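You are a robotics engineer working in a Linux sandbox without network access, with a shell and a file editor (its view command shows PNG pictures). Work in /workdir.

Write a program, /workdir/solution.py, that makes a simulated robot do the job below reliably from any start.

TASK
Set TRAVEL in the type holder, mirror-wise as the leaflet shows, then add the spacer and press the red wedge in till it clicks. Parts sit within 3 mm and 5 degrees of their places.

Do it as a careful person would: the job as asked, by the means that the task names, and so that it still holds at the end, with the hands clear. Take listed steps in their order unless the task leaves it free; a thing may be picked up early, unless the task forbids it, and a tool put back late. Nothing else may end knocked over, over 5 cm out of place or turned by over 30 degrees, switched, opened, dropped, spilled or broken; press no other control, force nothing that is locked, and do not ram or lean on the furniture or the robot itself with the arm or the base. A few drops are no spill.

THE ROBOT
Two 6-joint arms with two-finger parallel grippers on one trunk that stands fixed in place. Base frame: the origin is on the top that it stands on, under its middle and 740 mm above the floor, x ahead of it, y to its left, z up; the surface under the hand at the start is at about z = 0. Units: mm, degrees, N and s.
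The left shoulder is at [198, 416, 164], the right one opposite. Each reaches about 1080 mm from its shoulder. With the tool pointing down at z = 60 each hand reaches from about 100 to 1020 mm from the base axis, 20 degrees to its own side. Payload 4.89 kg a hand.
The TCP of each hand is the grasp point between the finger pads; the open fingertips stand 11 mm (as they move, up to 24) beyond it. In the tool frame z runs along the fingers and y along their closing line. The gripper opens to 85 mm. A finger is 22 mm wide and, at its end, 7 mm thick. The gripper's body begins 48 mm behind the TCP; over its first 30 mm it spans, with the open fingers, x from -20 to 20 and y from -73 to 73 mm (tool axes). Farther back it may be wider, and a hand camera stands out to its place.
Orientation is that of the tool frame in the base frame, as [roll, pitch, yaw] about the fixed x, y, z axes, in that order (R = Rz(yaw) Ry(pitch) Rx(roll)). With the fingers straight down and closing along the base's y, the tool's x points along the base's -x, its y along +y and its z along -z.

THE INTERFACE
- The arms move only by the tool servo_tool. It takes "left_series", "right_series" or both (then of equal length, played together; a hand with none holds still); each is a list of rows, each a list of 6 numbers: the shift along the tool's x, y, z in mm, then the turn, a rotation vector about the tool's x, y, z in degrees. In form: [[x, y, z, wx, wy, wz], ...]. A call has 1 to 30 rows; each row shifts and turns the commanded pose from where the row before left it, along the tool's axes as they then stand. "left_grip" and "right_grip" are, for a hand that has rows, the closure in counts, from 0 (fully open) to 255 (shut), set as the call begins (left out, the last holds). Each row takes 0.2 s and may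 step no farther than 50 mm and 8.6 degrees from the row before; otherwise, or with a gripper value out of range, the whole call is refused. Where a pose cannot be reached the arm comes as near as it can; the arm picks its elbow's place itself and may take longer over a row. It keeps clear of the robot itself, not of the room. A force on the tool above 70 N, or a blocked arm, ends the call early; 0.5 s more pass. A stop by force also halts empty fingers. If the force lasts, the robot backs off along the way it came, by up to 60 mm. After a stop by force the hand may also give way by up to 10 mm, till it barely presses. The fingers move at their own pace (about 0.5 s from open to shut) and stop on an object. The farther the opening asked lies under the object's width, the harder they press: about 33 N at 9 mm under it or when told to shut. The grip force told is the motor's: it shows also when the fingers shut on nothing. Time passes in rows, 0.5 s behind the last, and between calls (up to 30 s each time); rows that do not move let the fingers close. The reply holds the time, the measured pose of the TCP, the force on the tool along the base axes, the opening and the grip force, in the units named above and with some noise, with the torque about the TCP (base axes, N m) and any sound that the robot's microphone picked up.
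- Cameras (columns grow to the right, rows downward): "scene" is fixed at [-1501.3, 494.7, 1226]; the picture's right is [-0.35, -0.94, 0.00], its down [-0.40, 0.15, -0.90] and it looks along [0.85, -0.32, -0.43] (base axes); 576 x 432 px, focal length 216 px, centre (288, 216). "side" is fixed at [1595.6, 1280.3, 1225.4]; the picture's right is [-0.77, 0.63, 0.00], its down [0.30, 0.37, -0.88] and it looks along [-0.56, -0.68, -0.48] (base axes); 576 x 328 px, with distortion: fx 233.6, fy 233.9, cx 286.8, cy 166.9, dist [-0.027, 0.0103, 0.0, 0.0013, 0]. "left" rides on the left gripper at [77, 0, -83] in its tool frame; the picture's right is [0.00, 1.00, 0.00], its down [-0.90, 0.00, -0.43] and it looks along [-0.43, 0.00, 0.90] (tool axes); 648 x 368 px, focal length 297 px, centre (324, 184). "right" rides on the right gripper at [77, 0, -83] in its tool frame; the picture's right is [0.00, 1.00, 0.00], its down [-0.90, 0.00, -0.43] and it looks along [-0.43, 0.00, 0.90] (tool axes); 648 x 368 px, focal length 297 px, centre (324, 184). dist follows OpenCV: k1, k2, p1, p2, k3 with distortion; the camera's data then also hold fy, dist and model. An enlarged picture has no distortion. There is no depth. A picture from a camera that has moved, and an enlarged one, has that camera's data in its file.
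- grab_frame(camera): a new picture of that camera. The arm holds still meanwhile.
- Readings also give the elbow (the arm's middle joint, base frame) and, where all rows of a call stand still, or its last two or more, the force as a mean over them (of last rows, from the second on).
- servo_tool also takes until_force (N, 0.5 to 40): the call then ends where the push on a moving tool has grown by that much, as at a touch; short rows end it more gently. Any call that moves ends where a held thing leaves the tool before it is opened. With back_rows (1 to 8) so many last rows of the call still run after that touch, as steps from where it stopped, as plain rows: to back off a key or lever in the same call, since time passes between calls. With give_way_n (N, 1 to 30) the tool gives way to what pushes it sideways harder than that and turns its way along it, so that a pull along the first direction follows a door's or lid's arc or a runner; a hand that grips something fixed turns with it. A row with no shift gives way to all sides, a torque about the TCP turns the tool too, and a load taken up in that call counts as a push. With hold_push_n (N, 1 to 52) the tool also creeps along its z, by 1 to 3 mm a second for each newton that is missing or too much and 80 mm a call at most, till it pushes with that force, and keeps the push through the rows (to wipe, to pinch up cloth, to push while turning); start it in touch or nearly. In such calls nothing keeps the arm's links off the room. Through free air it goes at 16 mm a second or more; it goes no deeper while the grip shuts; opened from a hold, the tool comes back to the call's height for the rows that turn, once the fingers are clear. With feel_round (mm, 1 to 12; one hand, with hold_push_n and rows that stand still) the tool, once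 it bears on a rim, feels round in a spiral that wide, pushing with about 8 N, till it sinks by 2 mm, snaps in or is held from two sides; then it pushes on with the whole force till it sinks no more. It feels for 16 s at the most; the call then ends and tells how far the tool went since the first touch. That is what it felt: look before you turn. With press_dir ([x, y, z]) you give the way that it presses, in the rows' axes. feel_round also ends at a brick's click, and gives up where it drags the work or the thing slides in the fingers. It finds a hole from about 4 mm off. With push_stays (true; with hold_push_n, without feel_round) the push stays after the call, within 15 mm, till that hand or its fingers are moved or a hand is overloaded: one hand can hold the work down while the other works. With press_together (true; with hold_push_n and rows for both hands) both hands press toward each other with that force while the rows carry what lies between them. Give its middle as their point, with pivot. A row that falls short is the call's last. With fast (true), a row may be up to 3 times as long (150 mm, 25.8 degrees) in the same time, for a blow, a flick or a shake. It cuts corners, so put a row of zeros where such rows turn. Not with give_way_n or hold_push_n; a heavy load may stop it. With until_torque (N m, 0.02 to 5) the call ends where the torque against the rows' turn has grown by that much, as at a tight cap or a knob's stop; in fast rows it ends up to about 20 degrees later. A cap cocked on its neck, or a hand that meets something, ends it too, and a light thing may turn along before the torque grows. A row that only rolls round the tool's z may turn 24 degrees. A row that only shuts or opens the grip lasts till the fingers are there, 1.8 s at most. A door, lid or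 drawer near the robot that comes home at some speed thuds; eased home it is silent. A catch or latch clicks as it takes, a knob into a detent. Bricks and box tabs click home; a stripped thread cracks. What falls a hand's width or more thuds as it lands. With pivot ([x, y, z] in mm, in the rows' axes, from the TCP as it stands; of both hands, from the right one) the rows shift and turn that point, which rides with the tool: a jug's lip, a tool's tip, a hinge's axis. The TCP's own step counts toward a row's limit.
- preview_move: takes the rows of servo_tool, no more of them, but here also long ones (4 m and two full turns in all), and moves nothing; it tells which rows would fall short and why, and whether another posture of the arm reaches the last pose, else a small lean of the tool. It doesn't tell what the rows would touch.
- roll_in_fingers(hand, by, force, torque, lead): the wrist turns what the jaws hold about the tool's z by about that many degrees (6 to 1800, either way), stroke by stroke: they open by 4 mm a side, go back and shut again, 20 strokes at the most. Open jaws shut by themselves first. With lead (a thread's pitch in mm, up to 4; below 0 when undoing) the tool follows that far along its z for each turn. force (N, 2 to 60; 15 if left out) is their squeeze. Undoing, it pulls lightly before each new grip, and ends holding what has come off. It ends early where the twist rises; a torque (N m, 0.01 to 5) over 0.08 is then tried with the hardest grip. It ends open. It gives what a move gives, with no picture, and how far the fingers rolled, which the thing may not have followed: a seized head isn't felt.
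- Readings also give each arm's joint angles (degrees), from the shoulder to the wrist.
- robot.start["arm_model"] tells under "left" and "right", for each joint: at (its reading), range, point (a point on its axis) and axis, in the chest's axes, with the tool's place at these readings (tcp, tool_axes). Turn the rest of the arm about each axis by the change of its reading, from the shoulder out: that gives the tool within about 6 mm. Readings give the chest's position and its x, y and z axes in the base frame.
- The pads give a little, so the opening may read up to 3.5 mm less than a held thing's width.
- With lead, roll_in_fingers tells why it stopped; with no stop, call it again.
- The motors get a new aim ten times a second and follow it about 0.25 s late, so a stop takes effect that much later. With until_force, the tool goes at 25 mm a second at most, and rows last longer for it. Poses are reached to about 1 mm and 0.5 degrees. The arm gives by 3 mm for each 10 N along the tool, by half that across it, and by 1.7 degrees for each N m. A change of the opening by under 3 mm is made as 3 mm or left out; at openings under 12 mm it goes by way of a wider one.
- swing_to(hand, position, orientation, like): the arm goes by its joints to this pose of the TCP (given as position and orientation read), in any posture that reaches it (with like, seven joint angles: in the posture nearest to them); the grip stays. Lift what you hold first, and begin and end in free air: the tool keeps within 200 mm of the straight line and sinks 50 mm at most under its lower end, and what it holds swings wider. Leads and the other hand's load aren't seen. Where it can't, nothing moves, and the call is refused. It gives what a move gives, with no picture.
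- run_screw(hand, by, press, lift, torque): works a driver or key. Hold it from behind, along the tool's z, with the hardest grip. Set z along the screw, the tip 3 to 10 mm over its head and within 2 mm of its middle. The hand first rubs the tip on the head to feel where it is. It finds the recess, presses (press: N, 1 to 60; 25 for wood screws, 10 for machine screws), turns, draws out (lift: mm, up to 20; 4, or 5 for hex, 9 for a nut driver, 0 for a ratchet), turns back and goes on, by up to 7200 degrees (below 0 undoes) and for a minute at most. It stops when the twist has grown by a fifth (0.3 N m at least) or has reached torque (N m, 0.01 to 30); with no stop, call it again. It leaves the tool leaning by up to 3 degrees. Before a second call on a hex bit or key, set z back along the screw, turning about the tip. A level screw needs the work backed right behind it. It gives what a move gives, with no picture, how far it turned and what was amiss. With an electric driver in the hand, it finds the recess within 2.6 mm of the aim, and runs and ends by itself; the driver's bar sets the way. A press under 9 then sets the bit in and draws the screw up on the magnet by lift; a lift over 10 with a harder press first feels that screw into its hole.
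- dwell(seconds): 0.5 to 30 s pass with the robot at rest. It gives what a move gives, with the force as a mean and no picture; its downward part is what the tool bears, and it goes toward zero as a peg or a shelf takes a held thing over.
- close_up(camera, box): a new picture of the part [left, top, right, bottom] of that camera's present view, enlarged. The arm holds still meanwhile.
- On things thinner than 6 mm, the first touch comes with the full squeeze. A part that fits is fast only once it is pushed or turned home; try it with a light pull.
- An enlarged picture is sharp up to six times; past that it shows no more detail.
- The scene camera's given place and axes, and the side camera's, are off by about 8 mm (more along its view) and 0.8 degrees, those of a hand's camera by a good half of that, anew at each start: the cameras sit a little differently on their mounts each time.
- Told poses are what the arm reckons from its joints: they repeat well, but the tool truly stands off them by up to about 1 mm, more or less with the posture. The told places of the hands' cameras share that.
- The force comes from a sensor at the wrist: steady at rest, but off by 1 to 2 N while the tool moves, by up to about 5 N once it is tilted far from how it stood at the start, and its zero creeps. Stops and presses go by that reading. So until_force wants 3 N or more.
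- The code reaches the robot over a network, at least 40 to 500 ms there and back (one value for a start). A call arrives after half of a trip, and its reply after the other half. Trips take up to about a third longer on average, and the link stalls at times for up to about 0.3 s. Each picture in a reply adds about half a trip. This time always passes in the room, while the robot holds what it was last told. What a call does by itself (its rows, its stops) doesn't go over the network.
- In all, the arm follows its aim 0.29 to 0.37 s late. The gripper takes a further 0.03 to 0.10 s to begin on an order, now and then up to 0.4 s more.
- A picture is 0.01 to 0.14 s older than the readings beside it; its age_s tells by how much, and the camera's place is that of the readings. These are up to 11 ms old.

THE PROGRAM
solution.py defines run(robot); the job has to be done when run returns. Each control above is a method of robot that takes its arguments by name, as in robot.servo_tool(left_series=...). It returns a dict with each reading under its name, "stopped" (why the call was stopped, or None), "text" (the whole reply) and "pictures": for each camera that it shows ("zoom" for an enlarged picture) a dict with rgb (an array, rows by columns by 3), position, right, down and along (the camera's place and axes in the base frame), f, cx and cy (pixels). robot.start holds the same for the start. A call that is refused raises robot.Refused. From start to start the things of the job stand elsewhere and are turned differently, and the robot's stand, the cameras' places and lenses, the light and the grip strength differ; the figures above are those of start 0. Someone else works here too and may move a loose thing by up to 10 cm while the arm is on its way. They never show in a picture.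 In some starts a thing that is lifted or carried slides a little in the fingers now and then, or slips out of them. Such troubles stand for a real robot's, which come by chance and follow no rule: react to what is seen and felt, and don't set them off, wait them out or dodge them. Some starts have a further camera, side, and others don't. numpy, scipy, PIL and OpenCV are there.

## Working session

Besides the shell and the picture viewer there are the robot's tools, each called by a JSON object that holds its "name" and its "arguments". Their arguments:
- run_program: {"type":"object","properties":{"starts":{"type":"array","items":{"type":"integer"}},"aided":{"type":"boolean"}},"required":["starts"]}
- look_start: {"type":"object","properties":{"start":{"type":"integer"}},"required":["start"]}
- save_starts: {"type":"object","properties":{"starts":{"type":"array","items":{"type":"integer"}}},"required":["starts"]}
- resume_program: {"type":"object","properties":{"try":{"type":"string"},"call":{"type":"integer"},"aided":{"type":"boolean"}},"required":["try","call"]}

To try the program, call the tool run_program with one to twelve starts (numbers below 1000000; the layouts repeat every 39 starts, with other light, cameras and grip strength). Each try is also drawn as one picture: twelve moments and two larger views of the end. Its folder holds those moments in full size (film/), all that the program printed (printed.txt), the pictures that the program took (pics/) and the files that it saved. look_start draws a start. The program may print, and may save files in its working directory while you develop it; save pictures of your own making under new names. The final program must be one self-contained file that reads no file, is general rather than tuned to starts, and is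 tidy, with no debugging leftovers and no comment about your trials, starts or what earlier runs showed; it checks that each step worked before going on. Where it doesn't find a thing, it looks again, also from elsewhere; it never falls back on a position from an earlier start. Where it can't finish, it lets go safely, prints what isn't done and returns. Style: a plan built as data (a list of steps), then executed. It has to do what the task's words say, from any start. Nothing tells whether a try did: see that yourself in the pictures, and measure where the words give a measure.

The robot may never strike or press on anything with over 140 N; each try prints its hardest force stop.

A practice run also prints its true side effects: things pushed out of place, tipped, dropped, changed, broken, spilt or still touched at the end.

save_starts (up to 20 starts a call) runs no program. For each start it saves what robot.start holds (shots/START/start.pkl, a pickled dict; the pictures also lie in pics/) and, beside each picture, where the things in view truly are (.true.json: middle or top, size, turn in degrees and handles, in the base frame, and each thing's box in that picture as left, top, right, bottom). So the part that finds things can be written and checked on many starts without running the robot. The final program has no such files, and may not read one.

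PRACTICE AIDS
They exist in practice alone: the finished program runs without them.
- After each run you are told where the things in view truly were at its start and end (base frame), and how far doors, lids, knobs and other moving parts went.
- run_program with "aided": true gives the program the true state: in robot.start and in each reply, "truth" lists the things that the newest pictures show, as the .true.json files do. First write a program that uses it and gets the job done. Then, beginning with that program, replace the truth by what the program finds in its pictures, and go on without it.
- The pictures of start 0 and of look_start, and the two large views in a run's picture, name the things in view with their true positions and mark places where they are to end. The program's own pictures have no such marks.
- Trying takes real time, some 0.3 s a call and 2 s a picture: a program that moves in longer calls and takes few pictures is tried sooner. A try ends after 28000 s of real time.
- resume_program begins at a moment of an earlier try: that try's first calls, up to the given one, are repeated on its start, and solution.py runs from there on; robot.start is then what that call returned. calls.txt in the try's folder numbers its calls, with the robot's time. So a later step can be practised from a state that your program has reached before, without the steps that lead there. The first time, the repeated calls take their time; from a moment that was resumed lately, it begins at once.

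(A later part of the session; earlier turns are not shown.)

```bash
cd /workdir; cat src/a_geom.py src/b_kin.py
```

```text
"""Set TRAVEL mirror-wise in the type holder, add the spacer and press the wedge home.

Units are mm, degrees and N.  A pose is a 4 x 4 matrix in the base frame.  The holder's
frame lies in the middle of its rim, x toward the handle, z up.  A part's frame lies in the
middle of its foot and has the holder's axes once the part is set.
"""
import contextlib
import functools
import itertools
from collections import Counter, namedtuple

import cv2
import numpy as np
from scipy import ndimage
from scipy.optimize import least_squares
from scipy.spatial import ConvexHull
from scipy.spatial.distance import cdist
from scipy.spatial.transform import Rotation

WORD = 'TRAVEL'
UP = np.array([0.0, 0.0, 1.0])


class Trouble(Exception):
    """A step did not work out."""


class Hindered(Trouble):
    """Something kept the arm from its aim, and would do so again."""


class OutOfReach(Hindered):
    """The arm fell short of its aim."""


class Impasse(Trouble):
    """A search all over the table, or through all grips, came to nothing."""


# ---------------------------------------------------------------- poses

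def pose(rotation=np.eye(3), position=(0, 0, 0)):
    result = np.eye(4)
    result[:3, :3], result[:3, 3] = rotation, position
    return result


def turn(axis, degrees):
    """The pose that turns about x, y or z."""
    c, s = np.cos(np.radians(degrees)), np.sin(np.radians(degrees))
    i, j = {'x': (1, 2), 'y': (2, 0), 'z': (0, 1)}[axis]
    result = np.eye(4)
    result[i, i], result[i, j], result[j, i], result[j, j] = c, -s, s, c
    return result


def shift(x, y, z):
    return pose(position=(x, y, z))


def twist(six):
    """The pose for a shift and a rotation vector."""
    return pose(Rotation.from_rotvec(six[3:6], degrees=True).as_matrix(), six[:3])


def difference(a, b):
    """Shift and rotation vector from pose a to pose b, in a's axes."""
    step = np.linalg.inv(a) @ b
    return np.r_[step[:3, 3], Rotation.from_matrix(step[:3, :3]).as_rotvec(degrees=True)]


def is_near(a, b, distance, angle):
    six = difference(a, b)
    return np.linalg.norm(six[:3]) < distance and np.linalg.norm(six[3:]) < angle


def nudged(start, six):
    """The pose shifted, and turned about its own origin, in base axes."""
    return pose(twist(six)[:3, :3] @ start[:3, :3], start[:3, 3] + six[:3])


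def apply(frame, points):
    return np.asarray(points, float) @ frame[:3, :3].T + frame[:3, 3]


def raised(start, height):
    return shift(0, 0, height) @ start


def unit(vector):
    return vector / np.linalg.norm(vector)


def angle_between(a, b):
    return np.degrees(np.arccos(np.clip(np.dot(a, b), -1, 1)))


def tool_pose(position, heading, pitch=0.0):
    """Fingers down, the camera toward the heading, the fingertips swung its way by pitch."""
    return shift(*position) @ turn('z', heading) @ turn('x', 180) @ turn('y', pitch)


def box_corners(low, high):
    return np.array(list(itertools.product(*zip(low, high))), float)


# ---------------------------------------------------------------- the things of the job

RIM_HEIGHT = 37.0
CHANNEL_DEPTH = 11.0
CHANNEL_HEAD = 57.9
CASE_FLOOR = 5.0
BODY_DEPTH = 17.0
BODY_HEIGHT = 22.0
RELIEF = 2.0
HOLDER_BOXES = (
    ((-69.9, -16.1, -17), (69.9, 16.1, 0)),
    ((-63, -26, -37), (63, 26, -8)),
    ((-12, -48, -37), (12, 48, -29)),
    ((69, -4, -13), (84, 4, -4)),
    ((82, -11, -20), (152, 11, 2)),
)

# Body width and the outline of the raised letter seen from above, in tenths of a mm.
GLYPHS = {
    'T': (15.3, [[-67, 67, -67, 30, -58, 30, -53, 56, -16, 56, -16, -56, -38, -60, -38, -67,
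                 38, -67, 38, -60, 16, -56, 16, 56, 53, 56, 58, 30, 67, 30, 67, 67]]),
    'R': (16.35, [[72, 67, -12, 67, -25, 63, -41, 54, -49, 36, -48, 16, -37, 0, -23, -8, -59, -57,
                   -72, -60, -72, -67, -28, -67, 7, -11, 24, -11, 24, -56, 8, -60, 8, -67, 72, -67,
                   72, -60, 56, -56, 56, 56, 72, 60],
                  [-10, 52, 4, 56, 24, 56, 24, 1, -2, 2, -14, 10, -18, 20, -18, 39]]),
    'A': (16.9, [[-15, 67, -65, -57, -75, -60, -75, -67, -13, -67, -13, -60, -28, -56, -15, -23,
                  37, -23, 50, -56, 33, -60, 33, -67, 75, -67, 75, -60, 65, -57, 16, 67],
                 [11, 46, 32, -11, -11, -11]]),
    'V': (15.85, [[-70, 67, -70, 60, -58, 57, -7, -67, 7, -67, 60, 57, 70, 60, 70, 67, 13, 67,
                   13, 60, 26, 56, -10, -27, -44, 57, -32, 60, -32, 67]]),
    'E': (14.85, [[-56, 67, -56, 33, -46, 33, -42, 56, 13, 56, 13, 7, -23, 7, -27, 21, -37, 21,
                   -37, -19, -27, -19, -23, -5, 13, -5, 13, -56, -47, -55, -55, -29, -65, -29,
                   -63, -67, 65, -67, 65, -60, 48, -56, 48, 56, 65, 60, 65, 67]]),
    'L': (14.35, [[-7, 67, -7, 60, 13, 56, 13, -56, -44, -56, -53, -27, -62, -27, -59, -67,
                   62, -67, 62, -60, 45, -56, 45, 56, 62, 60, 62, 67]]),
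}


class Edges:
    """Points along a thing's edges, with their directions and the two faces that meet there."""

    def __init__(self, lines, spacing, fewest=0):
        rows = []
        for a, b, face_1, face_2, bright_left in lines:
            a, b = np.array(a, float), np.array(b, float)
            length = np.linalg.norm(b - a)
            count = max(int(length / spacing), fewest)
            rows += [np.r_[a + (b - a) * (k + 0.5) / count, (b - a) / length, face_1, face_2, bright_left]
                     for k in range(count)]
        rows = np.array(rows)
        self.points, self.directions, self.faces_1, self.faces_2 = np.split(rows[:, :12], 4, axis=1)
        self.bright_left = rows[:, 12]


def ring(points):
    return zip(points, np.roll(points, -1, axis=0))


def outline_lines(outline, height, hole=False):
    """The edges of a level face that is brighter than what lies round it."""
    if (cv2.contourArea(np.float32(outline), oriented=True) < 0) != hole:
        outline = outline[::-1]
    return [((*a, height), (*b, height), UP, UP, 1) for a, b in ring(outline)]


def hull_lines(corners):
    """The edges of the convex body with these corners."""
    hull = ConvexHull(corners)
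    normals = hull.equations[:, :3]
    return [(*hull.points[np.intersect1d(*hull.simplices[[k, j]])], normals[k], normals[j], 0)
            for k, others in enumerate(hull.neighbors) for j in others if j > k and normals[k] @ normals[j] < 0.9999]


def prism(profile):
    """The corners of an (x, z) profile drawn out over the channel's width."""
    return np.array([(x, side * BODY_DEPTH / 2, z) for x, z in profile for side in (-1, 1)])


class Part:
    """A letter, the spacer or the wedge: its shape and its place in the holder."""

    def __init__(self, name, profile, head, outlines=(), alike=(np.eye(4),), chamfered=None):
        self.name, self.outlines, self.alike = name, outlines, alike
        self.profile = np.array(profile, float)
        self.width, self.body_height = np.ptp(self.profile, axis=0)
        self.height = self.body_height + (RELIEF if outlines else 0)
        self.middle = np.array([0, 0, self.body_height / 2])
        self.place = shift(head - self.width / 2, 0, -CHANNEL_DEPTH)
        self.corners = prism([(x, z and self.height) for x, z in profile])
        self.faces = [unit(np.array([b[1] - a[1], 0, a[0] - b[0]])) for a, b in ring(self.profile)]
        self.faces += [np.array([0.0, side, 0.0]) for side in (-1, 1)]
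        self.closings = [face for face in self.faces if not (outlines and face[2])
                         and any(face @ other < -0.999 for other in self.faces)]
        lattice = itertools.product(*[np.arange(low + 0.5, high, 1.5) for low, high
                                      in zip(self.corners.min(0), self.corners.max(0))])
        self.inner = np.array([(x, y, z) for x, y, z in lattice
                               if cv2.pointPolygonTest(np.float32(self.profile), (x, z), False) > 0])
        lines = hull_lines(prism(chamfered or profile))
        self.body_edges, self.plain = Edges(lines, 2.0), self.plain_faces()
        for k, outline in enumerate(outlines):
            lines += outline_lines(outline, self.height, hole=k > 0)
        self.edges = Edges(lines, 1.5)

    def plain_faces(self):
        """Each face that bears no letter, with points over its middle."""
        faces = np.array(self.faces)
        depth, plain = (prism(self.profile) @ faces.T).max(0) - self.inner @ faces.T, []
        for k, face in enumerate(faces):
            if not (self.outlines and face[2] > 0):
                under = (depth[:, k] < 1.6) & (np.delete(depth, k, axis=1).min(1) > 1.9)
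                plain.append((face, self.inner[under] + np.outer(depth[under, k], face)))
        return plain

    def resting(self, face, x, y, yaw, support):
        """The pose with that face down on a level support, the middle over (x, y)."""
        axis = np.cross(face, -UP)
        size = np.linalg.norm(axis)
        axis = axis / size if size > 1e-6 else np.array([0.0, 1.0, 0.0])
        lying = turn('z', yaw) @ twist(np.r_[0, 0, 0, axis * angle_between(face, -UP)])
        middle = apply(lying, self.middle)
        return shift(x - middle[0], y - middle[1], support - self.lowest(lying)) @ lying

    def swivelled(self, at, yaw):
        """The pose turned about the upright through the part's middle."""
        return nudged(at @ shift(*self.middle), (0, 0, 0, 0, 0, yaw)) @ shift(*-self.middle)

    def lowest(self, at):
        return apply(at, self.corners)[:, 2].min()

    def face_down(self, at):
        return int(np.argmin(np.array(self.faces) @ at[2, :3]))

    def relief(self, step):
        """Level points over the letter's face and how much of each the letter covers."""
        fine = 0.05
        size = np.round(np.array([self.width - 0.6, BODY_DEPTH - 0.6]) / step).astype(int)
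        canvas = np.zeros(np.round(size[::-1] * step / fine).astype(int), np.float32)
        centre = np.array(canvas.shape[::-1]) / 2 - 0.5
        cv2.fillPoly(canvas, [np.round(o / fine + centre).astype(np.int32) for o in self.outlines], 1.0)
        x, y = np.meshgrid(*[(np.arange(n) - (n - 1) / 2) * step for n in size])
        cover = cv2.resize(canvas, tuple(size), interpolation=cv2.INTER_AREA)
        return np.dstack([x, y, np.full_like(x, self.height)]), cover


def make_parts():
    """The parts in the order of the leaflet, from the handle's end on."""
    def block(width, height):
        return [(-width / 2, 0), (width / 2, 0), (width / 2, height), (-width / 2, height)]

    parts, head = [], CHANNEL_HEAD
    for letter in WORD:
        width, outlines = GLYPHS[letter]
        outlines = [np.reshape(o, (-1, 2)) / 10 for o in outlines]
        parts.append(Part(letter, block(width, BODY_HEIGHT), head, outlines))
        head -= width
    parts.append(Part('spacer', block(12, 20), head, alike=(np.eye(4), turn('z', 180))))
    wedge = [(-1.7, 0), (6.75, 0), (6.75, 22), (-6.75, 22)]
    parts.append(Part('wedge', wedge, head - 12, chamfered=[wedge[0], (5.25, 0), (6.75, 1.5), *wedge[2:]]))
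    return parts


SPACER_OVER = shift(0, 0, 20) @ turn('y', 180)
SPACER_BEVELS = Edges(hull_lines([(x * (6 - inset), y * (8.5 - inset), z) for x in (-1, 1) for y in (-1, 1)
                                  for inset, z in ((0.6, -0.25), (0, 0.35), (0, 19.95), (0.3, 20.25))]), 1.0, fewest=6)
RIM_CORNERS = np.array([(-1, -1, 0), (1, -1, 0), (1, 1, 0), (-1, 1, 0)]) * (69.85, 16.05, 0)
RIM_EDGES = Edges(outline_lines(RIM_CORNERS[:, :2], 0), 3.0, fewest=30)


# ---------------------------------------------------------------- the robot's build

ARM_FOOT = np.array([60.0, -420.0, 164.0])
SIDE_OFFSET, UPPER_ARM, FOREARM, WRIST, HAND = 134.0, 425.0, 392.0, 100.0, 242.0
JOINT_RANGE = np.array([(-170, 170), (-50, 100), (12, 162), (-60, 265), (10, 170), (-168, 168)])
MIRROR = {'right': np.eye(4), 'left': np.diag([1.0, -1.0, 1.0, 1.0])}
CAMERA = np.array([77.0, 0.0, -83.0])
CAMERA_PITCH = 25.6
CAMERA_POSE = shift(*CAMERA) @ turn('y', -CAMERA_PITCH) @ turn('z', 90)
FOCAL, PICTURE_SIZE = 297.0, np.array([648.0, 368.0])
PAD_WIDTH, PAD_THICKNESS, PAD_ROUNDING = 22.0, 7.0, 4.5
FULL_OPENING = 85.0
PARKED = {'left': tool_pose((-335, 650, 380), 338), 'right': tool_pose((400, -300, 400), 180)}

# Each link as a row of balls: its frame, its two ends, the number of balls and their radius.
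LINKS = (
    (0, (0, 0, -140), (0, 0, 0), 4, 80),
    (0, (0, 50, 0), (0, 155, 0), 3, 78),
    (1, (0, 137, -370), (0, 137, -60), 7, 63),
    (1, (0, 0, 0), (0, 150, 0), 4, 42),
    (2, (0, 7, -330), (0, 7, -60), 6, 50),
    (2, (0, 0, 0), (0, 134, 0), 3, 71),
    (3, (0, 0, -280), (0, 0, -100), 5, 62),
    (3, (80, 0, -100), (80, 0, -100), 1, 22),
    (3, (0, -30, -58), (0, 30, -58), 2, 42),
    (3, (0, 0, -50), (0, 0, 0), 2, 38),
)
BALL_FRAMES = np.concatenate([[frame] * count for frame, _, _, count, _ in LINKS])
BALL_PLACES = np.concatenate([np.linspace((*a, 1), (*b, 1), count) for _, a, b, count, _ in LINKS])
BALL_RADII = np.concatenate([[radius] * count for _, _, _, count, radius in LINKS])
TRUNK_BALLS, FOREARM_BALLS, HAND_BALLS, LIMB_BALLS = slice(0, 14), slice(18, 27), slice(24, None), slice(0, 27)
UNDERSIDE = np.array([apply(turn('z', heading) @ turn('y', slope), (0.85, 0, 0))
                      for heading in range(0, 360, 45) for slope in (0, 40, 75)])


def tip_reach(opening):
    """How far the fingertips stand beyond the TCP."""
    return np.interp(opening, (0, 18, 25, 31, 45, 65, 85), (23.9, 24.2, 23.8, 23.3, 21.4, 17.4, 10.8))


def finger_hulls(opening):
    """Corner sets, in the tool frame, of the pads, their backs and their links."""
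    gap, tip, hulls = opening / 2, tip_reach(opening), []
    for side in (-1, 1):
        pad = box_corners((-11, gap, tip - 38), (11, gap + PAD_THICKNESS, tip))
        back = box_corners((-7.5, gap + 6, tip - 38), (7.5, gap + 13.5, tip - 6))
        link = np.r_[box_corners((-14, gap, tip - 45), (14, gap + 24, tip - 36)),
                     box_corners((-20, 5, -78), (20, 73, -60))]
        hulls += [corners * (1, side, 1) for corners in (pad, back, link)]
    return hulls


def pad_points(opening, spacing):
    """Points over a pad's face with its rounded corners, as (x, 0, z) in the tool frame."""
    half = PAD_WIDTH / 2
    x, back = np.meshgrid(np.linspace(-half, half, int(PAD_WIDTH / spacing) + 1), np.arange(0, 30, spacing))
    outward = np.maximum(np.abs(x) - half + PAD_ROUNDING, 0)
    back = back + PAD_ROUNDING - np.sqrt(PAD_ROUNDING ** 2 - outward ** 2)
    return np.column_stack([x.ravel(), 0 * x.ravel(), tip_reach(opening) - back.ravel()])


@functools.lru_cache(None)
def hand_points(opening):
    """Points over the outside of the whole hand, in the tool frame."""
    def shell(low, high, spacing=11):
        points = np.array(list(itertools.product(*[np.linspace(a, b, int((b - a) / spacing) + 2)
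                                                   for a, b in zip(low, high)])))
        return points[(np.isclose(points, low) | np.isclose(points, high)).any(1)]

    gap, tip = opening / 2, tip_reach(opening)
    finger = np.vstack([pad_points(opening, 4.4) + (0, gap + y, 0) for y in (0, PAD_THICKNESS)]
                       + [shell((-7.5, gap + 13, tip - 30), (7.5, gap + 13.5, tip - 6), 7),
                          shell((-14, gap, tip - 45), (14, gap + 24, tip - 36))])
    body = [(44 * np.cos(a), 44 * np.sin(a), z) for a in np.radians(range(0, 360, 18)) for z in range(-80, -300, -20)]
    links = shell((-20, -73, -78), (20, 73, -48))
    links[:, 1] *= 1 - (1 - opening / FULL_OPENING) * np.interp(links[:, 2], (-78, -48), (0.15, 0.45))
    camera, plug = shell((59, -28, -126), (103, 28, -72)), shell((-57, -20, -122), (-35, 20, -80))
    return np.vstack([finger, finger * (1, -1, 1), body, links, camera, plug])


def looking_at(point, distance, heading, pitch):
    """The tool's pose that puts the point in the middle of its camera's picture."""
    tool = tool_pose((0, 0, 0), heading, pitch)
    return shift(*(point - apply(tool @ CAMERA_POSE, (0, 0, distance)))) @ tool


def arm_frames(joints):
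    """Shoulder, elbow, wrist and the tool's pose of an arm built like the right one."""
    j1, j2, j3, j4, j5, j6 = joints
    shoulder = shift(*ARM_FOOT) @ turn('z', j1)
    elbow = shoulder @ turn('y', j2) @ shift(0, 0, UPPER_ARM)
    wrist = elbow @ turn('y', j3) @ shift(0, 0, FOREARM)
    tool = (wrist @ turn('y', -j4) @ shift(WRIST, SIDE_OFFSET, 0) @ turn('x', 90 - j5)
            @ turn('y', 180) @ turn('z', j6) @ shift(0, 0, HAND))
    return shoulder, elbow, wrist, tool


def tool_at(side, joints):
    return MIRROR[side] @ arm_frames(joints)[3] @ MIRROR[side]


def joints_for(side, tool):
    """The joint angles for a tool pose, elbow up and wrist outward; out of their range if it is beyond reach."""
    tool = MIRROR[side] @ tool @ MIRROR[side]
    tool_x, tool_z = tool[:3, 0], tool[:3, 2]
    centre = tool[:3, 3] - HAND * tool_z - ARM_FOOT
    j1 = np.arctan2(centre[1], centre[0]) - np.arcsin(min(SIDE_OFFSET / np.hypot(*centre[:2]), 1))
    j1 = (j1 + np.pi) % (2 * np.pi) - np.pi
    out, across = np.array([np.cos(j1), np.sin(j1), 0]), np.array([-np.sin(j1), np.cos(j1), 0])
    lean = np.arctan2(-tool_z @ out, -tool_z[2])
    link = np.cos(lean) * out - np.sin(lean) * UP
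    wrist = centre - WRIST * link
    ahead, above = wrist @ out, wrist[2]
    bend = np.clip((ahead ** 2 + above ** 2 - UPPER_ARM ** 2 - FOREARM ** 2) / (2 * UPPER_ARM * FOREARM), -1, 1)
    j3 = np.arccos(bend)
    j2 = np.arctan2(ahead, above) - np.arctan2(FOREARM * np.sin(j3), UPPER_ARM + FOREARM * bend)
    j5 = np.pi / 2 - np.arcsin(np.clip(tool_z @ across, -1, 1))
    j6 = np.arctan2(-link @ -tool[:3, 1], -link @ tool_x)
    return np.degrees([j1, j2, j3, j2 + j3 - lean, j5, j6])


def arm_balls(side, joints):
    frames = MIRROR[side] @ np.array(arm_frames(joints))
    return np.einsum('nij,nj->ni', frames[BALL_FRAMES], BALL_PLACES)[:, :3]


OTHER_ARM = {'left': arm_balls('right', joints_for('right', PARKED['right'])),
             'right': arm_balls('left', joints_for('left', PARKED['left']))}


def from_uprights(points):
    """Each point's distance from the head's leaning mast and from the arms' feet."""
    x, y, z = points.T
    mast = np.hypot(x - np.interp(z, (70, 700), (6, -142)), y) - np.interp(z, (55, 100), (49, 14))
    foot = np.hypot(x - ARM_FOOT[0], np.abs(y) + ARM_FOOT[1]) - 84
    return np.minimum(mast, np.maximum(foot, z - 120))


def self_margin(side, balls, hand):
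    """How far an arm, given by its balls and its hand's points, keeps from the robot itself, the other arm parked."""
    radii = BALL_RADII
    own = cdist(balls[HAND_BALLS], balls[TRUNK_BALLS]) - radii[HAND_BALLS, None] - radii[TRUNK_BALLS]
    other = cdist(balls, OTHER_ARM[side]) - radii[:, None] - radii
    hand_to_trunks = [cdist(hand, arm[TRUNK_BALLS]) - (radii[TRUNK_BALLS] - 6) for arm in (balls, OTHER_ARM[side])]
    forearm = from_uprights(balls[FOREARM_BALLS]) - radii[FOREARM_BALLS]
    return min(margins.min() for margins in (own, other, *hand_to_trunks, forearm, from_uprights(hand)))
```

```bash
cd /workdir; cat src/c_vision.py
```

```text
# ---------------------------------------------------------------- seeing

MOUNT_DOUBT = np.array([4.0, 4.0, 6.0, 0.6, 0.6, 0.6])
TABLE_GREEN = 0.09


def sample(image, pixels):
    """The image's values at these pixels, zero outside."""
    flat = np.float32(pixels).reshape(-1, 2)
    grid = np.resize(flat, (len(flat) // 512 + 1, 512, 2))
    values = cv2.remap(image, grid, None, cv2.INTER_LINEAR).reshape(-1, *image.shape[2:])
    return values[:len(flat)].reshape(*pixels.shape[:-1], *image.shape[2:])


def toned(rgb):
    """The colours on a scale where more light shifts all three alike."""
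    return np.log(rgb + np.float32(25))


def greenness(tone):
    return tone[..., 1] - (tone[..., 0] + tone[..., 2]) / 2


def redness(tone):
    return tone[..., 0] - tone[..., 1]


def yellowness(tone):
    return (tone[..., 0] + tone[..., 1]) / 2 - tone[..., 2]


class Picture:
    """A picture of a hand's camera.  It follows later changes of that camera's correction."""

    def __init__(self, data, side, correction, tool, opening):
        self.rgb = np.ascontiguousarray(data['rgb'], np.uint8)
        self.told = pose(np.column_stack([data['right'], data['down'], data['along']]), data['position'])
        self.focal, self.centre = data['f'], np.array([data['cx'], data['cy']]) - 0.5
        self.side, self.correction, self.tool, self.slopes = side, correction, tool, {}
        self.in_view = np.uint8(1 - self.silhouette(apply(tool, hull) for hull in finger_hulls(opening)))
        self.in_view[:2] = self.in_view[-2:] = self.in_view[:, :2] = self.in_view[:, -2:] = 0

    @property
    def camera(self):
        return self.told @ twist(self.correction)

    def project(self, points, camera=None):
        camera = self.camera if camera is None else camera
        local = (points - camera[:3, 3]) @ camera[:3, :3]
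        return self.centre + self.focal * local[..., :2] / np.maximum(local[..., 2:], 1)

    def on_level(self, pixels, height):
        camera = self.camera
        flat = (pixels - self.centre) / self.focal
        rays = np.concatenate([flat, np.ones_like(flat[..., :1])], axis=-1) @ camera[:3, :3].T
        return camera[:3, 3] + rays * (height - camera[2, 3]) / np.minimum(rays[..., 2:], -0.05)

    def scale(self, point):
        """Pixels to the mm at that point."""
        camera = self.camera
        return self.focal / max((point - camera[:3, 3]) @ camera[:3, 2], 20)

    def shows(self, points):
        return sample(self.in_view, self.project(points)) > 0

    def silhouette(self, hulls):
        mask, camera = np.zeros(self.rgb.shape[:2], np.float32), self.camera
        for hull in hulls:
            if ((hull - camera[:3, 3]) @ camera[:3, 2]).min() > 10:
                cv2.fillConvexPoly(mask, cv2.convexHull(self.project(hull, camera).round().astype(np.int32)), 1.0)
        return mask

    def past_robot(self):
        """Where the view is not blocked by the fingers or the arms."""
        own = arm_balls(self.side, joints_for(self.side, self.tool))
        balls = apply(np.linalg.inv(self.camera), np.vstack([own[LIMB_BALLS], OTHER_ARM[self.side][LIMB_BALLS]]))
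        tangents = np.sqrt(np.maximum((balls ** 2).sum(1) - np.tile(BALL_RADII[LIMB_BALLS], 2) ** 2, 0))
        rays = np.dstack([(self.pixels() - self.centre) / self.focal, np.ones_like(self.in_view)])
        rays /= np.linalg.norm(rays, axis=2, keepdims=True)
        return self.in_view * np.all([rays @ ball < tangent for ball, tangent in zip(balls, tangents)], axis=0)

    def green(self):
        return cv2.blur(greenness(toned(self.rgb)), (3, 3)) > TABLE_GREEN

    def wooden(self):
        """Where the picture has the colour of the type case; the table tells the camera's colour cast."""
        yellow = cv2.blur(yellowness(toned(self.rgb)), (5, 5))
        return np.uint8(yellow > 0.08 + (np.median(yellow[self.green]) if self.green.any() else 0))

    def pixels(self):
        return np.dstack(np.indices(self.in_view.shape)[::-1])

    def changes(self, before, height):
        """Where the picture differs from an earlier one from the same place."""
        then = sample(cv2.blur(toned(before.rgb), (3, 3)), before.project(self.on_level(self.pixels(), height)))
        now = cv2.blur(toned(self.rgb), (3, 3))
        return np.maximum(now - cv2.dilate(then, None), cv2.erode(then, None) - now).max(-1) > 0.15

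    def slope(self, blur):
        """The gradient of whichever colour changes most, as the height of a step."""
        blur = max(0.8, round(blur * 2) / 2)
        if blur not in self.slopes:
            smooth = cv2.GaussianBlur(self.rgb / np.float32(130), (0, 0), blur)
            both = np.stack([cv2.Sobel(smooth, -1, *order, ksize=1) for order in ((1, 0), (0, 1))], axis=-1)
            strongest = (both ** 2).sum(-1).argmax(-1)[..., None, None]
            self.slopes[blur] = np.take_along_axis(both, strongest, 2)[:, :, 0] * np.float32(1.25 * blur)
        return self.slopes[blur]

    def edge_view(self, edges, at):
        """The edge points that face the camera: their numbers, pixels and normals."""
        camera, points = self.camera, apply(at, edges.points)
        toward = (camera[:3, 3] - points) @ at[:3, :3]
        toward /= np.linalg.norm(toward, axis=1, keepdims=True)
        facing = np.maximum((toward * edges.faces_1).sum(1), (toward * edges.faces_2).sum(1)) > 0.15
        pixels = self.project(points, camera)
        along = self.project(points + edges.directions @ at[:3, :3].T, camera) - pixels
        length = np.linalg.norm(along, axis=1)
        shown = np.flatnonzero(facing & (length > 0.3 * length.max()) & (sample(self.in_view, pixels) > 0))
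        return shown, pixels[shown], along[shown, ::-1] * (1, -1) / length[shown, None]

    def edges_found(self, edges, at, reach, hidden):
        """Where the edges show within reach: model points, pixels, normals and the steps' heights."""
        shown, pixels, normals = self.edge_view(edges, at)
        keep = ~hidden(apply(at, edges.points[shown]), self.camera[:3, 3])
        shown, pixels, normals = shown[keep], pixels[keep], normals[keep]
        scale = self.scale(at[:3, 3])
        offsets = np.linspace(-1, 1, 41)
        span = max(reach * scale, 1.5)
        trail = pixels[:, None] + span * offsets[:, None] * normals[:, None]
        steps = (sample(self.slope(0.12 * scale), trail) * normals[:, None]).sum(-1)
        steps = np.where(edges.bright_left[shown, None] > 0, steps, np.abs(steps))
        peaks = np.zeros_like(steps)
        peaks[:, 1:-1] = steps[:, 1:-1] * (steps[:, 1:-1] >= np.maximum(steps[:, :-2], steps[:, 2:]))
        best = (np.minimum(peaks, 0.3 + 0.1 * peaks) * (1 - 0.6 * offsets ** 2)).argmax(1)
        rows = np.arange(len(shown))
        return edges.points[shown], trail[rows, best], normals, peaks[rows, best]

    def faces_found(self, part, at, hidden):
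        """For each plain face in good view: its colours, and at which of its points an edge shows."""
        eye = self.camera[:3, 3]
        for face, points in part.plain:
            points = apply(at, points)
            if angle_between(at[:3, :3] @ face, unit(eye - points.mean(0))) < 66:
                pixels = self.project(points[self.shows(points) & ~hidden(points, eye)])
                if len(pixels) > 12:
                    slopes = sample(self.slope(0.25 * self.scale(points[0])), pixels)
                    yield toned(sample(self.rgb, pixels)), np.linalg.norm(slopes, axis=1) > 0.05


FAINTEST_EDGE, EDGE_NOISE = 0.035, 0.5


class Fit(namedtuple('Fit', 'at found missing')):
    """A thing's pose, with the numbers of its edge points that showed there and that did not."""

    @property
    def share(self):
        return self.found / max(self.found + self.missing, 1)

    @property
    def evidence(self):
        return self.found - self.missing


def best_of(fits):
    return max(fits, key=lambda fit: fit.evidence)


def in_the_open(points, eye):
    """Which of the points are hidden where nothing stands about: none."""
    return np.zeros(len(points), bool)


def refine(pictures, edges, at, freedom, axes=np.eye(3), reaches=(1.5, 0.8, 0.6), hidden=in_the_open):
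    """Fit a thing's pose to the pictures' edges; freedom is how far it may shift and turn in those axes."""
    pivot = pose(axes, apply(at, edges.points.mean(0)))
    local = np.linalg.inv(pivot) @ at
    free = np.flatnonzero(freedom)
    stiffness = np.array(freedom, float)[free] ** -2
    scales = [picture.scale(pivot[:3, 3]) for picture in pictures]
    values = np.zeros(6)

    def misses(values, found):
        placed = pivot @ twist(values) @ local
        return np.concatenate([((picture.project(apply(placed, points)) - pixels) * normals).sum(1) / scale
                               for picture, scale, (points, pixels, normals, _) in zip(pictures, scales, found)])

    for reach in reaches:
        found = [picture.edges_found(edges, pivot @ twist(values) @ local, reach, hidden) for picture in pictures]
        strong = np.concatenate([steps for *_, steps in found]) > FAINTEST_EDGE
        if strong.sum() < 8:
            return Fit(at, 0, len(strong))
        miss = misses(values, found)
        slopes = np.column_stack([(misses(values + 0.01 * np.eye(6)[k], found) - miss) / 0.01 for k in free])
        change = np.zeros(len(free))
        for spread in np.array([1.0, 0.5, 0.3, 0.3]) * reach:
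            weighted = slopes.T * strong / (1 + ((miss + slopes @ change) / spread) ** 2) / EDGE_NOISE ** 2
            change = -np.linalg.solve(weighted @ slopes + np.diag(stiffness),
                                      weighted @ miss + stiffness * values[free])
        values[free] += change
    in_place = strong & (np.abs(misses(values, found)) < max(0.35, 0.7 / min(scales)))
    return Fit(pivot @ twist(values) @ local, in_place.sum(), (~in_place).sum())


def holder_guesses(picture):
    """Poses at which the picture's colours suggest the holder, the likeliest first."""
    step, level = 2.5, 20.0
    x, y = np.meshgrid(np.arange(-150, 900, step), np.arange(-450, 1050, step))
    pixels = picture.project(np.dstack([x, y, np.full_like(x, level)]))
    ground = np.clip(sample(greenness(toned(picture.rgb)), pixels), -0.35, 0.12)
    u, v = np.meshgrid(*[np.arange(-70, 71) * step] * 2)
    best, best_yaw = np.full(ground.shape, -1.0), np.zeros(ground.shape)
    for yaw in range(0, 360, 6):
        along, across, _ = np.moveaxis(apply(turn('z', -yaw), np.dstack([u, v, 0 * u])), -1, 0)
        pattern = np.zeros(u.shape, np.float32)
        for (low, high), value in reversed(list(zip(HOLDER_BOXES, (-0.4, -1.0, -1.0, -0.4, -0.7)))):
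            pattern[(along > low[0]) & (along < high[0]) & (across > low[1]) & (across < high[1])] = value
        pattern = cv2.GaussianBlur(pattern, (0, 0), 1.0) - cv2.GaussianBlur(pattern, (0, 0), 8.0)
        score = cv2.filter2D(ground, -1, pattern / np.linalg.norm(pattern))
        best_yaw[score > best] = yaw
        best = np.maximum(best, score)
    rows, columns = np.nonzero(best == ndimage.maximum_filter(best, 41))
    for k in np.argsort(-best[rows, columns])[:3]:
        cell = rows[k], columns[k]
        yield shift(x[cell], y[cell], RIM_HEIGHT) @ turn('z', best_yaw[cell]), best[cell]


def search(pictures, edges, poses, span, step, ways=np.eye(3)[:2]):
    """Try each pose at shifts up to span along those ways; give them best first, each at its best shift."""
    shifts = np.array(list(itertools.product(np.arange(-span, span + 0.1, step), repeat=len(ways)))) @ ways
    middle = apply(poses[0], edges.points.mean(0))
    totals, counts = np.zeros((len(poses), len(shifts))), np.zeros((len(poses), 1))
    for picture in pictures:
        slope = picture.slope(0.55 * step * picture.scale(middle))
        field = slope / (np.linalg.norm(slope, axis=2, keepdims=True) + np.float32(0.12))
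        moves = picture.project(middle + shifts) - picture.project(middle)
        for k, at in enumerate(poses):
            shown, pixels, normals = picture.edge_view(edges, at)
            agreement = np.einsum('snk,nk->sn', sample(field, pixels + moves[:, None]), normals)
            totals[k] += (agreement * np.where(edges.bright_left[shown] > 0, np.abs(agreement), agreement)).sum(1)
            counts[k] += len(shown)
    scores = totals / (counts + 5)
    return [shift(*shifts[scores[k].argmax()]) @ poses[k] for k in np.argsort(-scores.max(1))]


def rim_in(picture, guess):
    """The rim's fit in this one picture."""
    at = search([picture], RIM_EDGES, [guess @ turn('z', yaw) for yaw in range(-6, 7, 2)], 16, 2)[0]
    return refine([picture], RIM_EDGES, at, (5, 5, 5, 1, 1, 3), reaches=(3, 1.5, 0.8))


def rim_beside(picture, holder):
    """The holder's pose, put right sideways by what this picture shows of the rim."""
    at = search([picture], RIM_EDGES, [holder], 4, 1, holder[None, :3, 1])[0]
    fit = refine([picture], RIM_EDGES, at, (0.1, 1.5, 0, 0, 0, 0.5), holder[:3, :3])
    return fit.at if fit.share > 0.4 and fit.found > 15 else holder


def rim_sightings(pictures, holder):
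    """The pictures that show the whole rim near that pose, each with the pixels of its corners."""
    fits = [(picture, rim_in(picture, holder)) for picture in pictures]
    return [(picture, picture.project(apply(fit.at, RIM_CORNERS))) for picture, fit in fits
            if fit.share > 0.85 and picture.shows(apply(fit.at, RIM_CORNERS)).all()]


def fit_camera(sightings, holder, doubt, correction):
    """Correct the camera's mount so that the sightings of the rim's corners agree; give the holder's pose.

    The holder may be off by doubt (mm).  A sighting that will not agree is taken off the list.
    """
    def placed(values):
        return nudged(holder, np.r_[values[6:9], 0, 0, values[9]])

    def misses(values):
        corners = apply(placed(values), RIM_CORNERS)
        return np.array([(picture.project(corners, picture.told @ twist(values)) - pixels).ravel()
                         / (1 + 0.2 * picture.scale(holder[:3, 3])) for picture, pixels in sightings])

    def residuals(values):
        return np.r_[misses(values).ravel() * 2, values[:6] / MOUNT_DOUBT, values[6:] / doubt,
                     (placed(values)[2, 3] - RIM_HEIGHT) / 0.3]

    while True:
        values = least_squares(residuals, np.r_[correction, np.zeros(4)], loss='soft_l1', f_scale=1.5).x
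        worst = np.abs(misses(values)).max(1)
        if worst.max() < 3 or len(sightings) == 1:
            correction[:] = values[:6]
            return placed(values)
        del sightings[worst.argmax()]


def coloured_like(part, rgb, scale):
    """Where a picture with so many pixels to the mm has the part's colours, unlike the ground round about."""
    tone, ground = toned(cv2.GaussianBlur(rgb, (0, 0), 0.7)), toned(cv2.medianBlur(rgb, int(25 * scale) * 2 + 1))
    red, green, yellow = redness(tone), greenness(tone), yellowness(tone)
    if part.name == 'wedge':
        return (red > 0.42) & (yellow < 0.8 * red)
    if part.name == 'spacer':
        unlike = np.hypot(greenness(tone - ground), yellowness(tone - ground)) > 0.07
        return unlike & (np.abs(green) < 0.07) & (red < 0.06) & (yellow < 0.06)
    wood = ndimage.grey_opening(yellow, int(24 * scale))
    return (yellow > np.maximum(yellowness(ground), 0.08) + 0.04) & (yellow > wood + 0.1) & (red < 0.55 * yellow)


def spots(picture, part, height, covered):
    """Pixels at which the colours suggest such a part outside the covered hulls, the likeliest first."""
    scale = picture.scale(picture.on_level(PICTURE_SIZE / 2, height))
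    shrink = min(1.0, 0.9 / scale)
    scale *= shrink
    free = picture.in_view * (1 - picture.silhouette(covered))
    small, free, bare = (cv2.resize(image, None, fx=shrink, fy=shrink, interpolation=cv2.INTER_AREA)
                         for image in (picture.rgb, free, np.maximum(1 - free, picture.green | picture.wooden)))
    alike = free * coloured_like(part, small, scale)
    xx, xy, yy = (ndimage.gaussian_filter(alike, 8 * scale, order) for order in ((2, 0), (1, 1), (0, 2)))
    roundness = -(8 * scale) ** 2 * ((xx + yy) / 2 + np.hypot((xx - yy) / 2, xy))
    strength = roundness * (cv2.GaussianBlur(bare, (0, 0), 20 * scale) > 0.45)
    rows, columns = np.nonzero((strength == ndimage.maximum_filter(strength, int(24 * scale))) & (strength > 0.07))
    order = np.argsort(-strength[rows, columns])
    return (np.column_stack([columns, rows])[order] + 0.5) / shrink - 0.5


def judged(pictures, part, fit, hidden):
    """The fit, marked down where the part's plain faces show another colour than theirs, or a letter."""
    faces = [face for picture in pictures for face in picture.faces_found(part, fit.at, hidden)]
    if not faces:
        return fit
    tone = np.median(np.vstack([tones for tones, _ in faces]), axis=0)
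    looks = 'wedge' if greenness(tone) < -0.12 else 'letter' if yellowness(tone) > 0.23 else 'spacer'
    if looks != ('letter' if part.outlines else part.name):
        return Fit(fit.at, 0, np.inf)
    return fit._replace(missing=fit.missing + sum(edges.sum() for _, edges in faces)) if part.outlines else fit


def best_fit(pictures, part, poses, hidden, freedom=(2, 2, 0.5, 0, 0, 8), **options):
    """The best fit that one of the poses leads to.  Pictures from several sides may disagree a little."""
    def fit_from(at):
        fit = refine(pictures, part.edges, at, freedom, hidden=hidden, **options)
        if len(pictures) > 1:
            singly = [refine([picture], part.edges, fit.at, (0.7, 0.7, 0.7, 0, 0, 0.7), hidden=hidden)
                      for picture in pictures]
            fit = Fit(fit.at, sum(one.found for one in singly), sum(one.missing for one in singly))
        return judged(pictures, part, fit, hidden)

    return best_of(map(fit_from, poses))


def match_resting(pictures, part, point, faces, support, hidden=in_the_open):
    """The best fit of the part near that point, turned any way, with one of these faces on the support."""
    poses = []
    for face in faces:
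        turned = [part.resting(face, *point[:2], yaw, support) for yaw in range(0, 360, 10)]
        likeliest = search(pictures, part.edges, turned, 8.75, 1.25)[:2]
        poses += likeliest + [part.swivelled(likeliest[0], 180)] * bool(part.outlines and not face[2])
    return best_fit(pictures, part, poses, hidden)


def match_tumbled(pictures, part, point, hidden):
    """The best fit of the part near that point, leaning any way."""
    halves = [np.eye(4)] + [turn(axis, 180) for axis in 'xyz']
    poses = [pose(rotation, point) for rotation in Rotation.random(6000, random_state=0).as_matrix()]
    if part.name != 'wedge':
        poses = poses[::4]
    poses = search(pictures, part.body_edges, [at @ shift(*-part.middle) for at in poses], 7.5, 2.5, np.eye(3))
    fits = [refine(pictures, part.body_edges, at, (4, 4, 4, 12, 12, 12), reaches=(3, 2, 1.2, 0.8), hidden=hidden)
            for at in poses[:40]]
    fit = best_of(judged(pictures, part, fit, hidden) for fit in fits)
    variants = [fit.at @ shift(*part.middle) @ quarter @ half @ shift(*-part.middle)
                for half in halves for quarter in (np.eye(4), turn('z', 90))]
    return best_fit(pictures, part, variants, hidden, (2, 2, 2, 6, 6, 6))


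def legibility(picture, part, at):
    """How well the face shows this letter where it agrees least: 1 at best, under 0.5 for another letter."""
    step = 0.25
    points, cover = part.relief(step)
    eye = apply(np.linalg.inv(at), picture.camera[:3, 3])
    under = points + (points - eye) * RELIEF / max(eye[2] - part.height, 1)
    used = (np.abs(under[..., :2]) < (part.width / 2 - 0.5, BODY_DEPTH / 2 - 0.5)).all(-1)
    used &= picture.shows(apply(at, points))
    with_walls = np.max([sample(cover, (points + depth * (under - points) - points[0, 0])[..., :2] / step)
                         for depth in (0, 0.5, 1)], axis=0)
    letter, ground = used & (cover > 0.9), used & (with_walls < 0.1)
    if min(letter.sum(), ground.sum()) < 0.12 * cover.size:
        return 0.0
    seen = sample(picture.rgb[..., 2].astype(np.float32), picture.project(apply(at, points)))
    dark, bright = np.median(seen[ground]), np.median(seen[letter])
    if bright < dark + 12:
        return 0.0
    seen = np.clip((seen - dark) / (bright - dark), 0, 1)
    least, most = (cv2.GaussianBlur(image, (0, 0), 0.7 / picture.scale(at[:3, 3]) / step) for image in (cover, with_walls))
    return 1 - np.abs(cv2.GaussianBlur(used * (seen - np.clip(seen, least, most)), (0, 0), 0.6 / step)).max()


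def bevel_fit(picture, at):
    """How well the spacer's bevels show at that pose.  The one round its foot is twice as wide as the other."""
    shown, pixels, normals = picture.edge_view(SPACER_BEVELS, at)
    moves = np.array(list(itertools.product(np.arange(-0.7, 0.71, 0.07), repeat=2))) * picture.scale(at[:3, 3])
    steps = np.abs(np.einsum('snk,nk->sn', sample(picture.slope(0), pixels + moves[:, None]), normals))
    heights = SPACER_BEVELS.points[shown, 2]
    return sum((steps / (steps + 0.06))[:, end].sum(1).max() / max(end.sum(), 30) for end in (heights < 2, heights > 18))


def right_end_up(pictures, part, at):
    """The pose, turned end over end if it is the spacer's and the bevels speak for that."""
    if part.name != 'spacer':
        return at
    poses = [refine([picture], part.edges, at, (1, 1, 1, 1, 1, 1)).at for picture in pictures]
    gains = [bevel_fit(picture, near @ SPACER_OVER) - bevel_fit(picture, near) for picture, near in zip(pictures, poses)]
    return at @ SPACER_OVER if sum(gains) > 0 else at


def match_held(picture, part, at, tool):
    """The best fit of a part that was gripped at that pose and may have slid between the pads since.

    One picture tells little about depth, so of all places along the line of sight it takes the likeliest: things slide down.
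    """
    middle, closing = apply(at, part.middle), tool[:3, 1]
    sight = middle - picture.camera[:3, 3]
    across = np.cross(closing, sight)
    plane = np.array([across / np.linalg.norm(across), closing / 3])
    for angles in ([0], range(-20, 21, 5)):
        poses = [nudged(at @ shift(*part.middle), np.r_[0, 0, 0, closing * angle]) @ shift(*-part.middle)
                 for angle in angles]
        fit = best_of(refine([picture], part.edges, near, (3, 1, 3, 0, 3, 0), tool[:3, :3], (1.5, 1, 0.8, 0.6))
                      for near in search([picture], part.edges, poses, 7.5, 1.25, plane)[:3] + [at])
        if fit.share > 0.8:
            break
    weighted = sight * (1, 1, 0.1)
    return fit._replace(at=shift(*sight * (weighted @ (middle - apply(fit.at, part.middle))) / (weighted @ sight)) @ fit.at)
```

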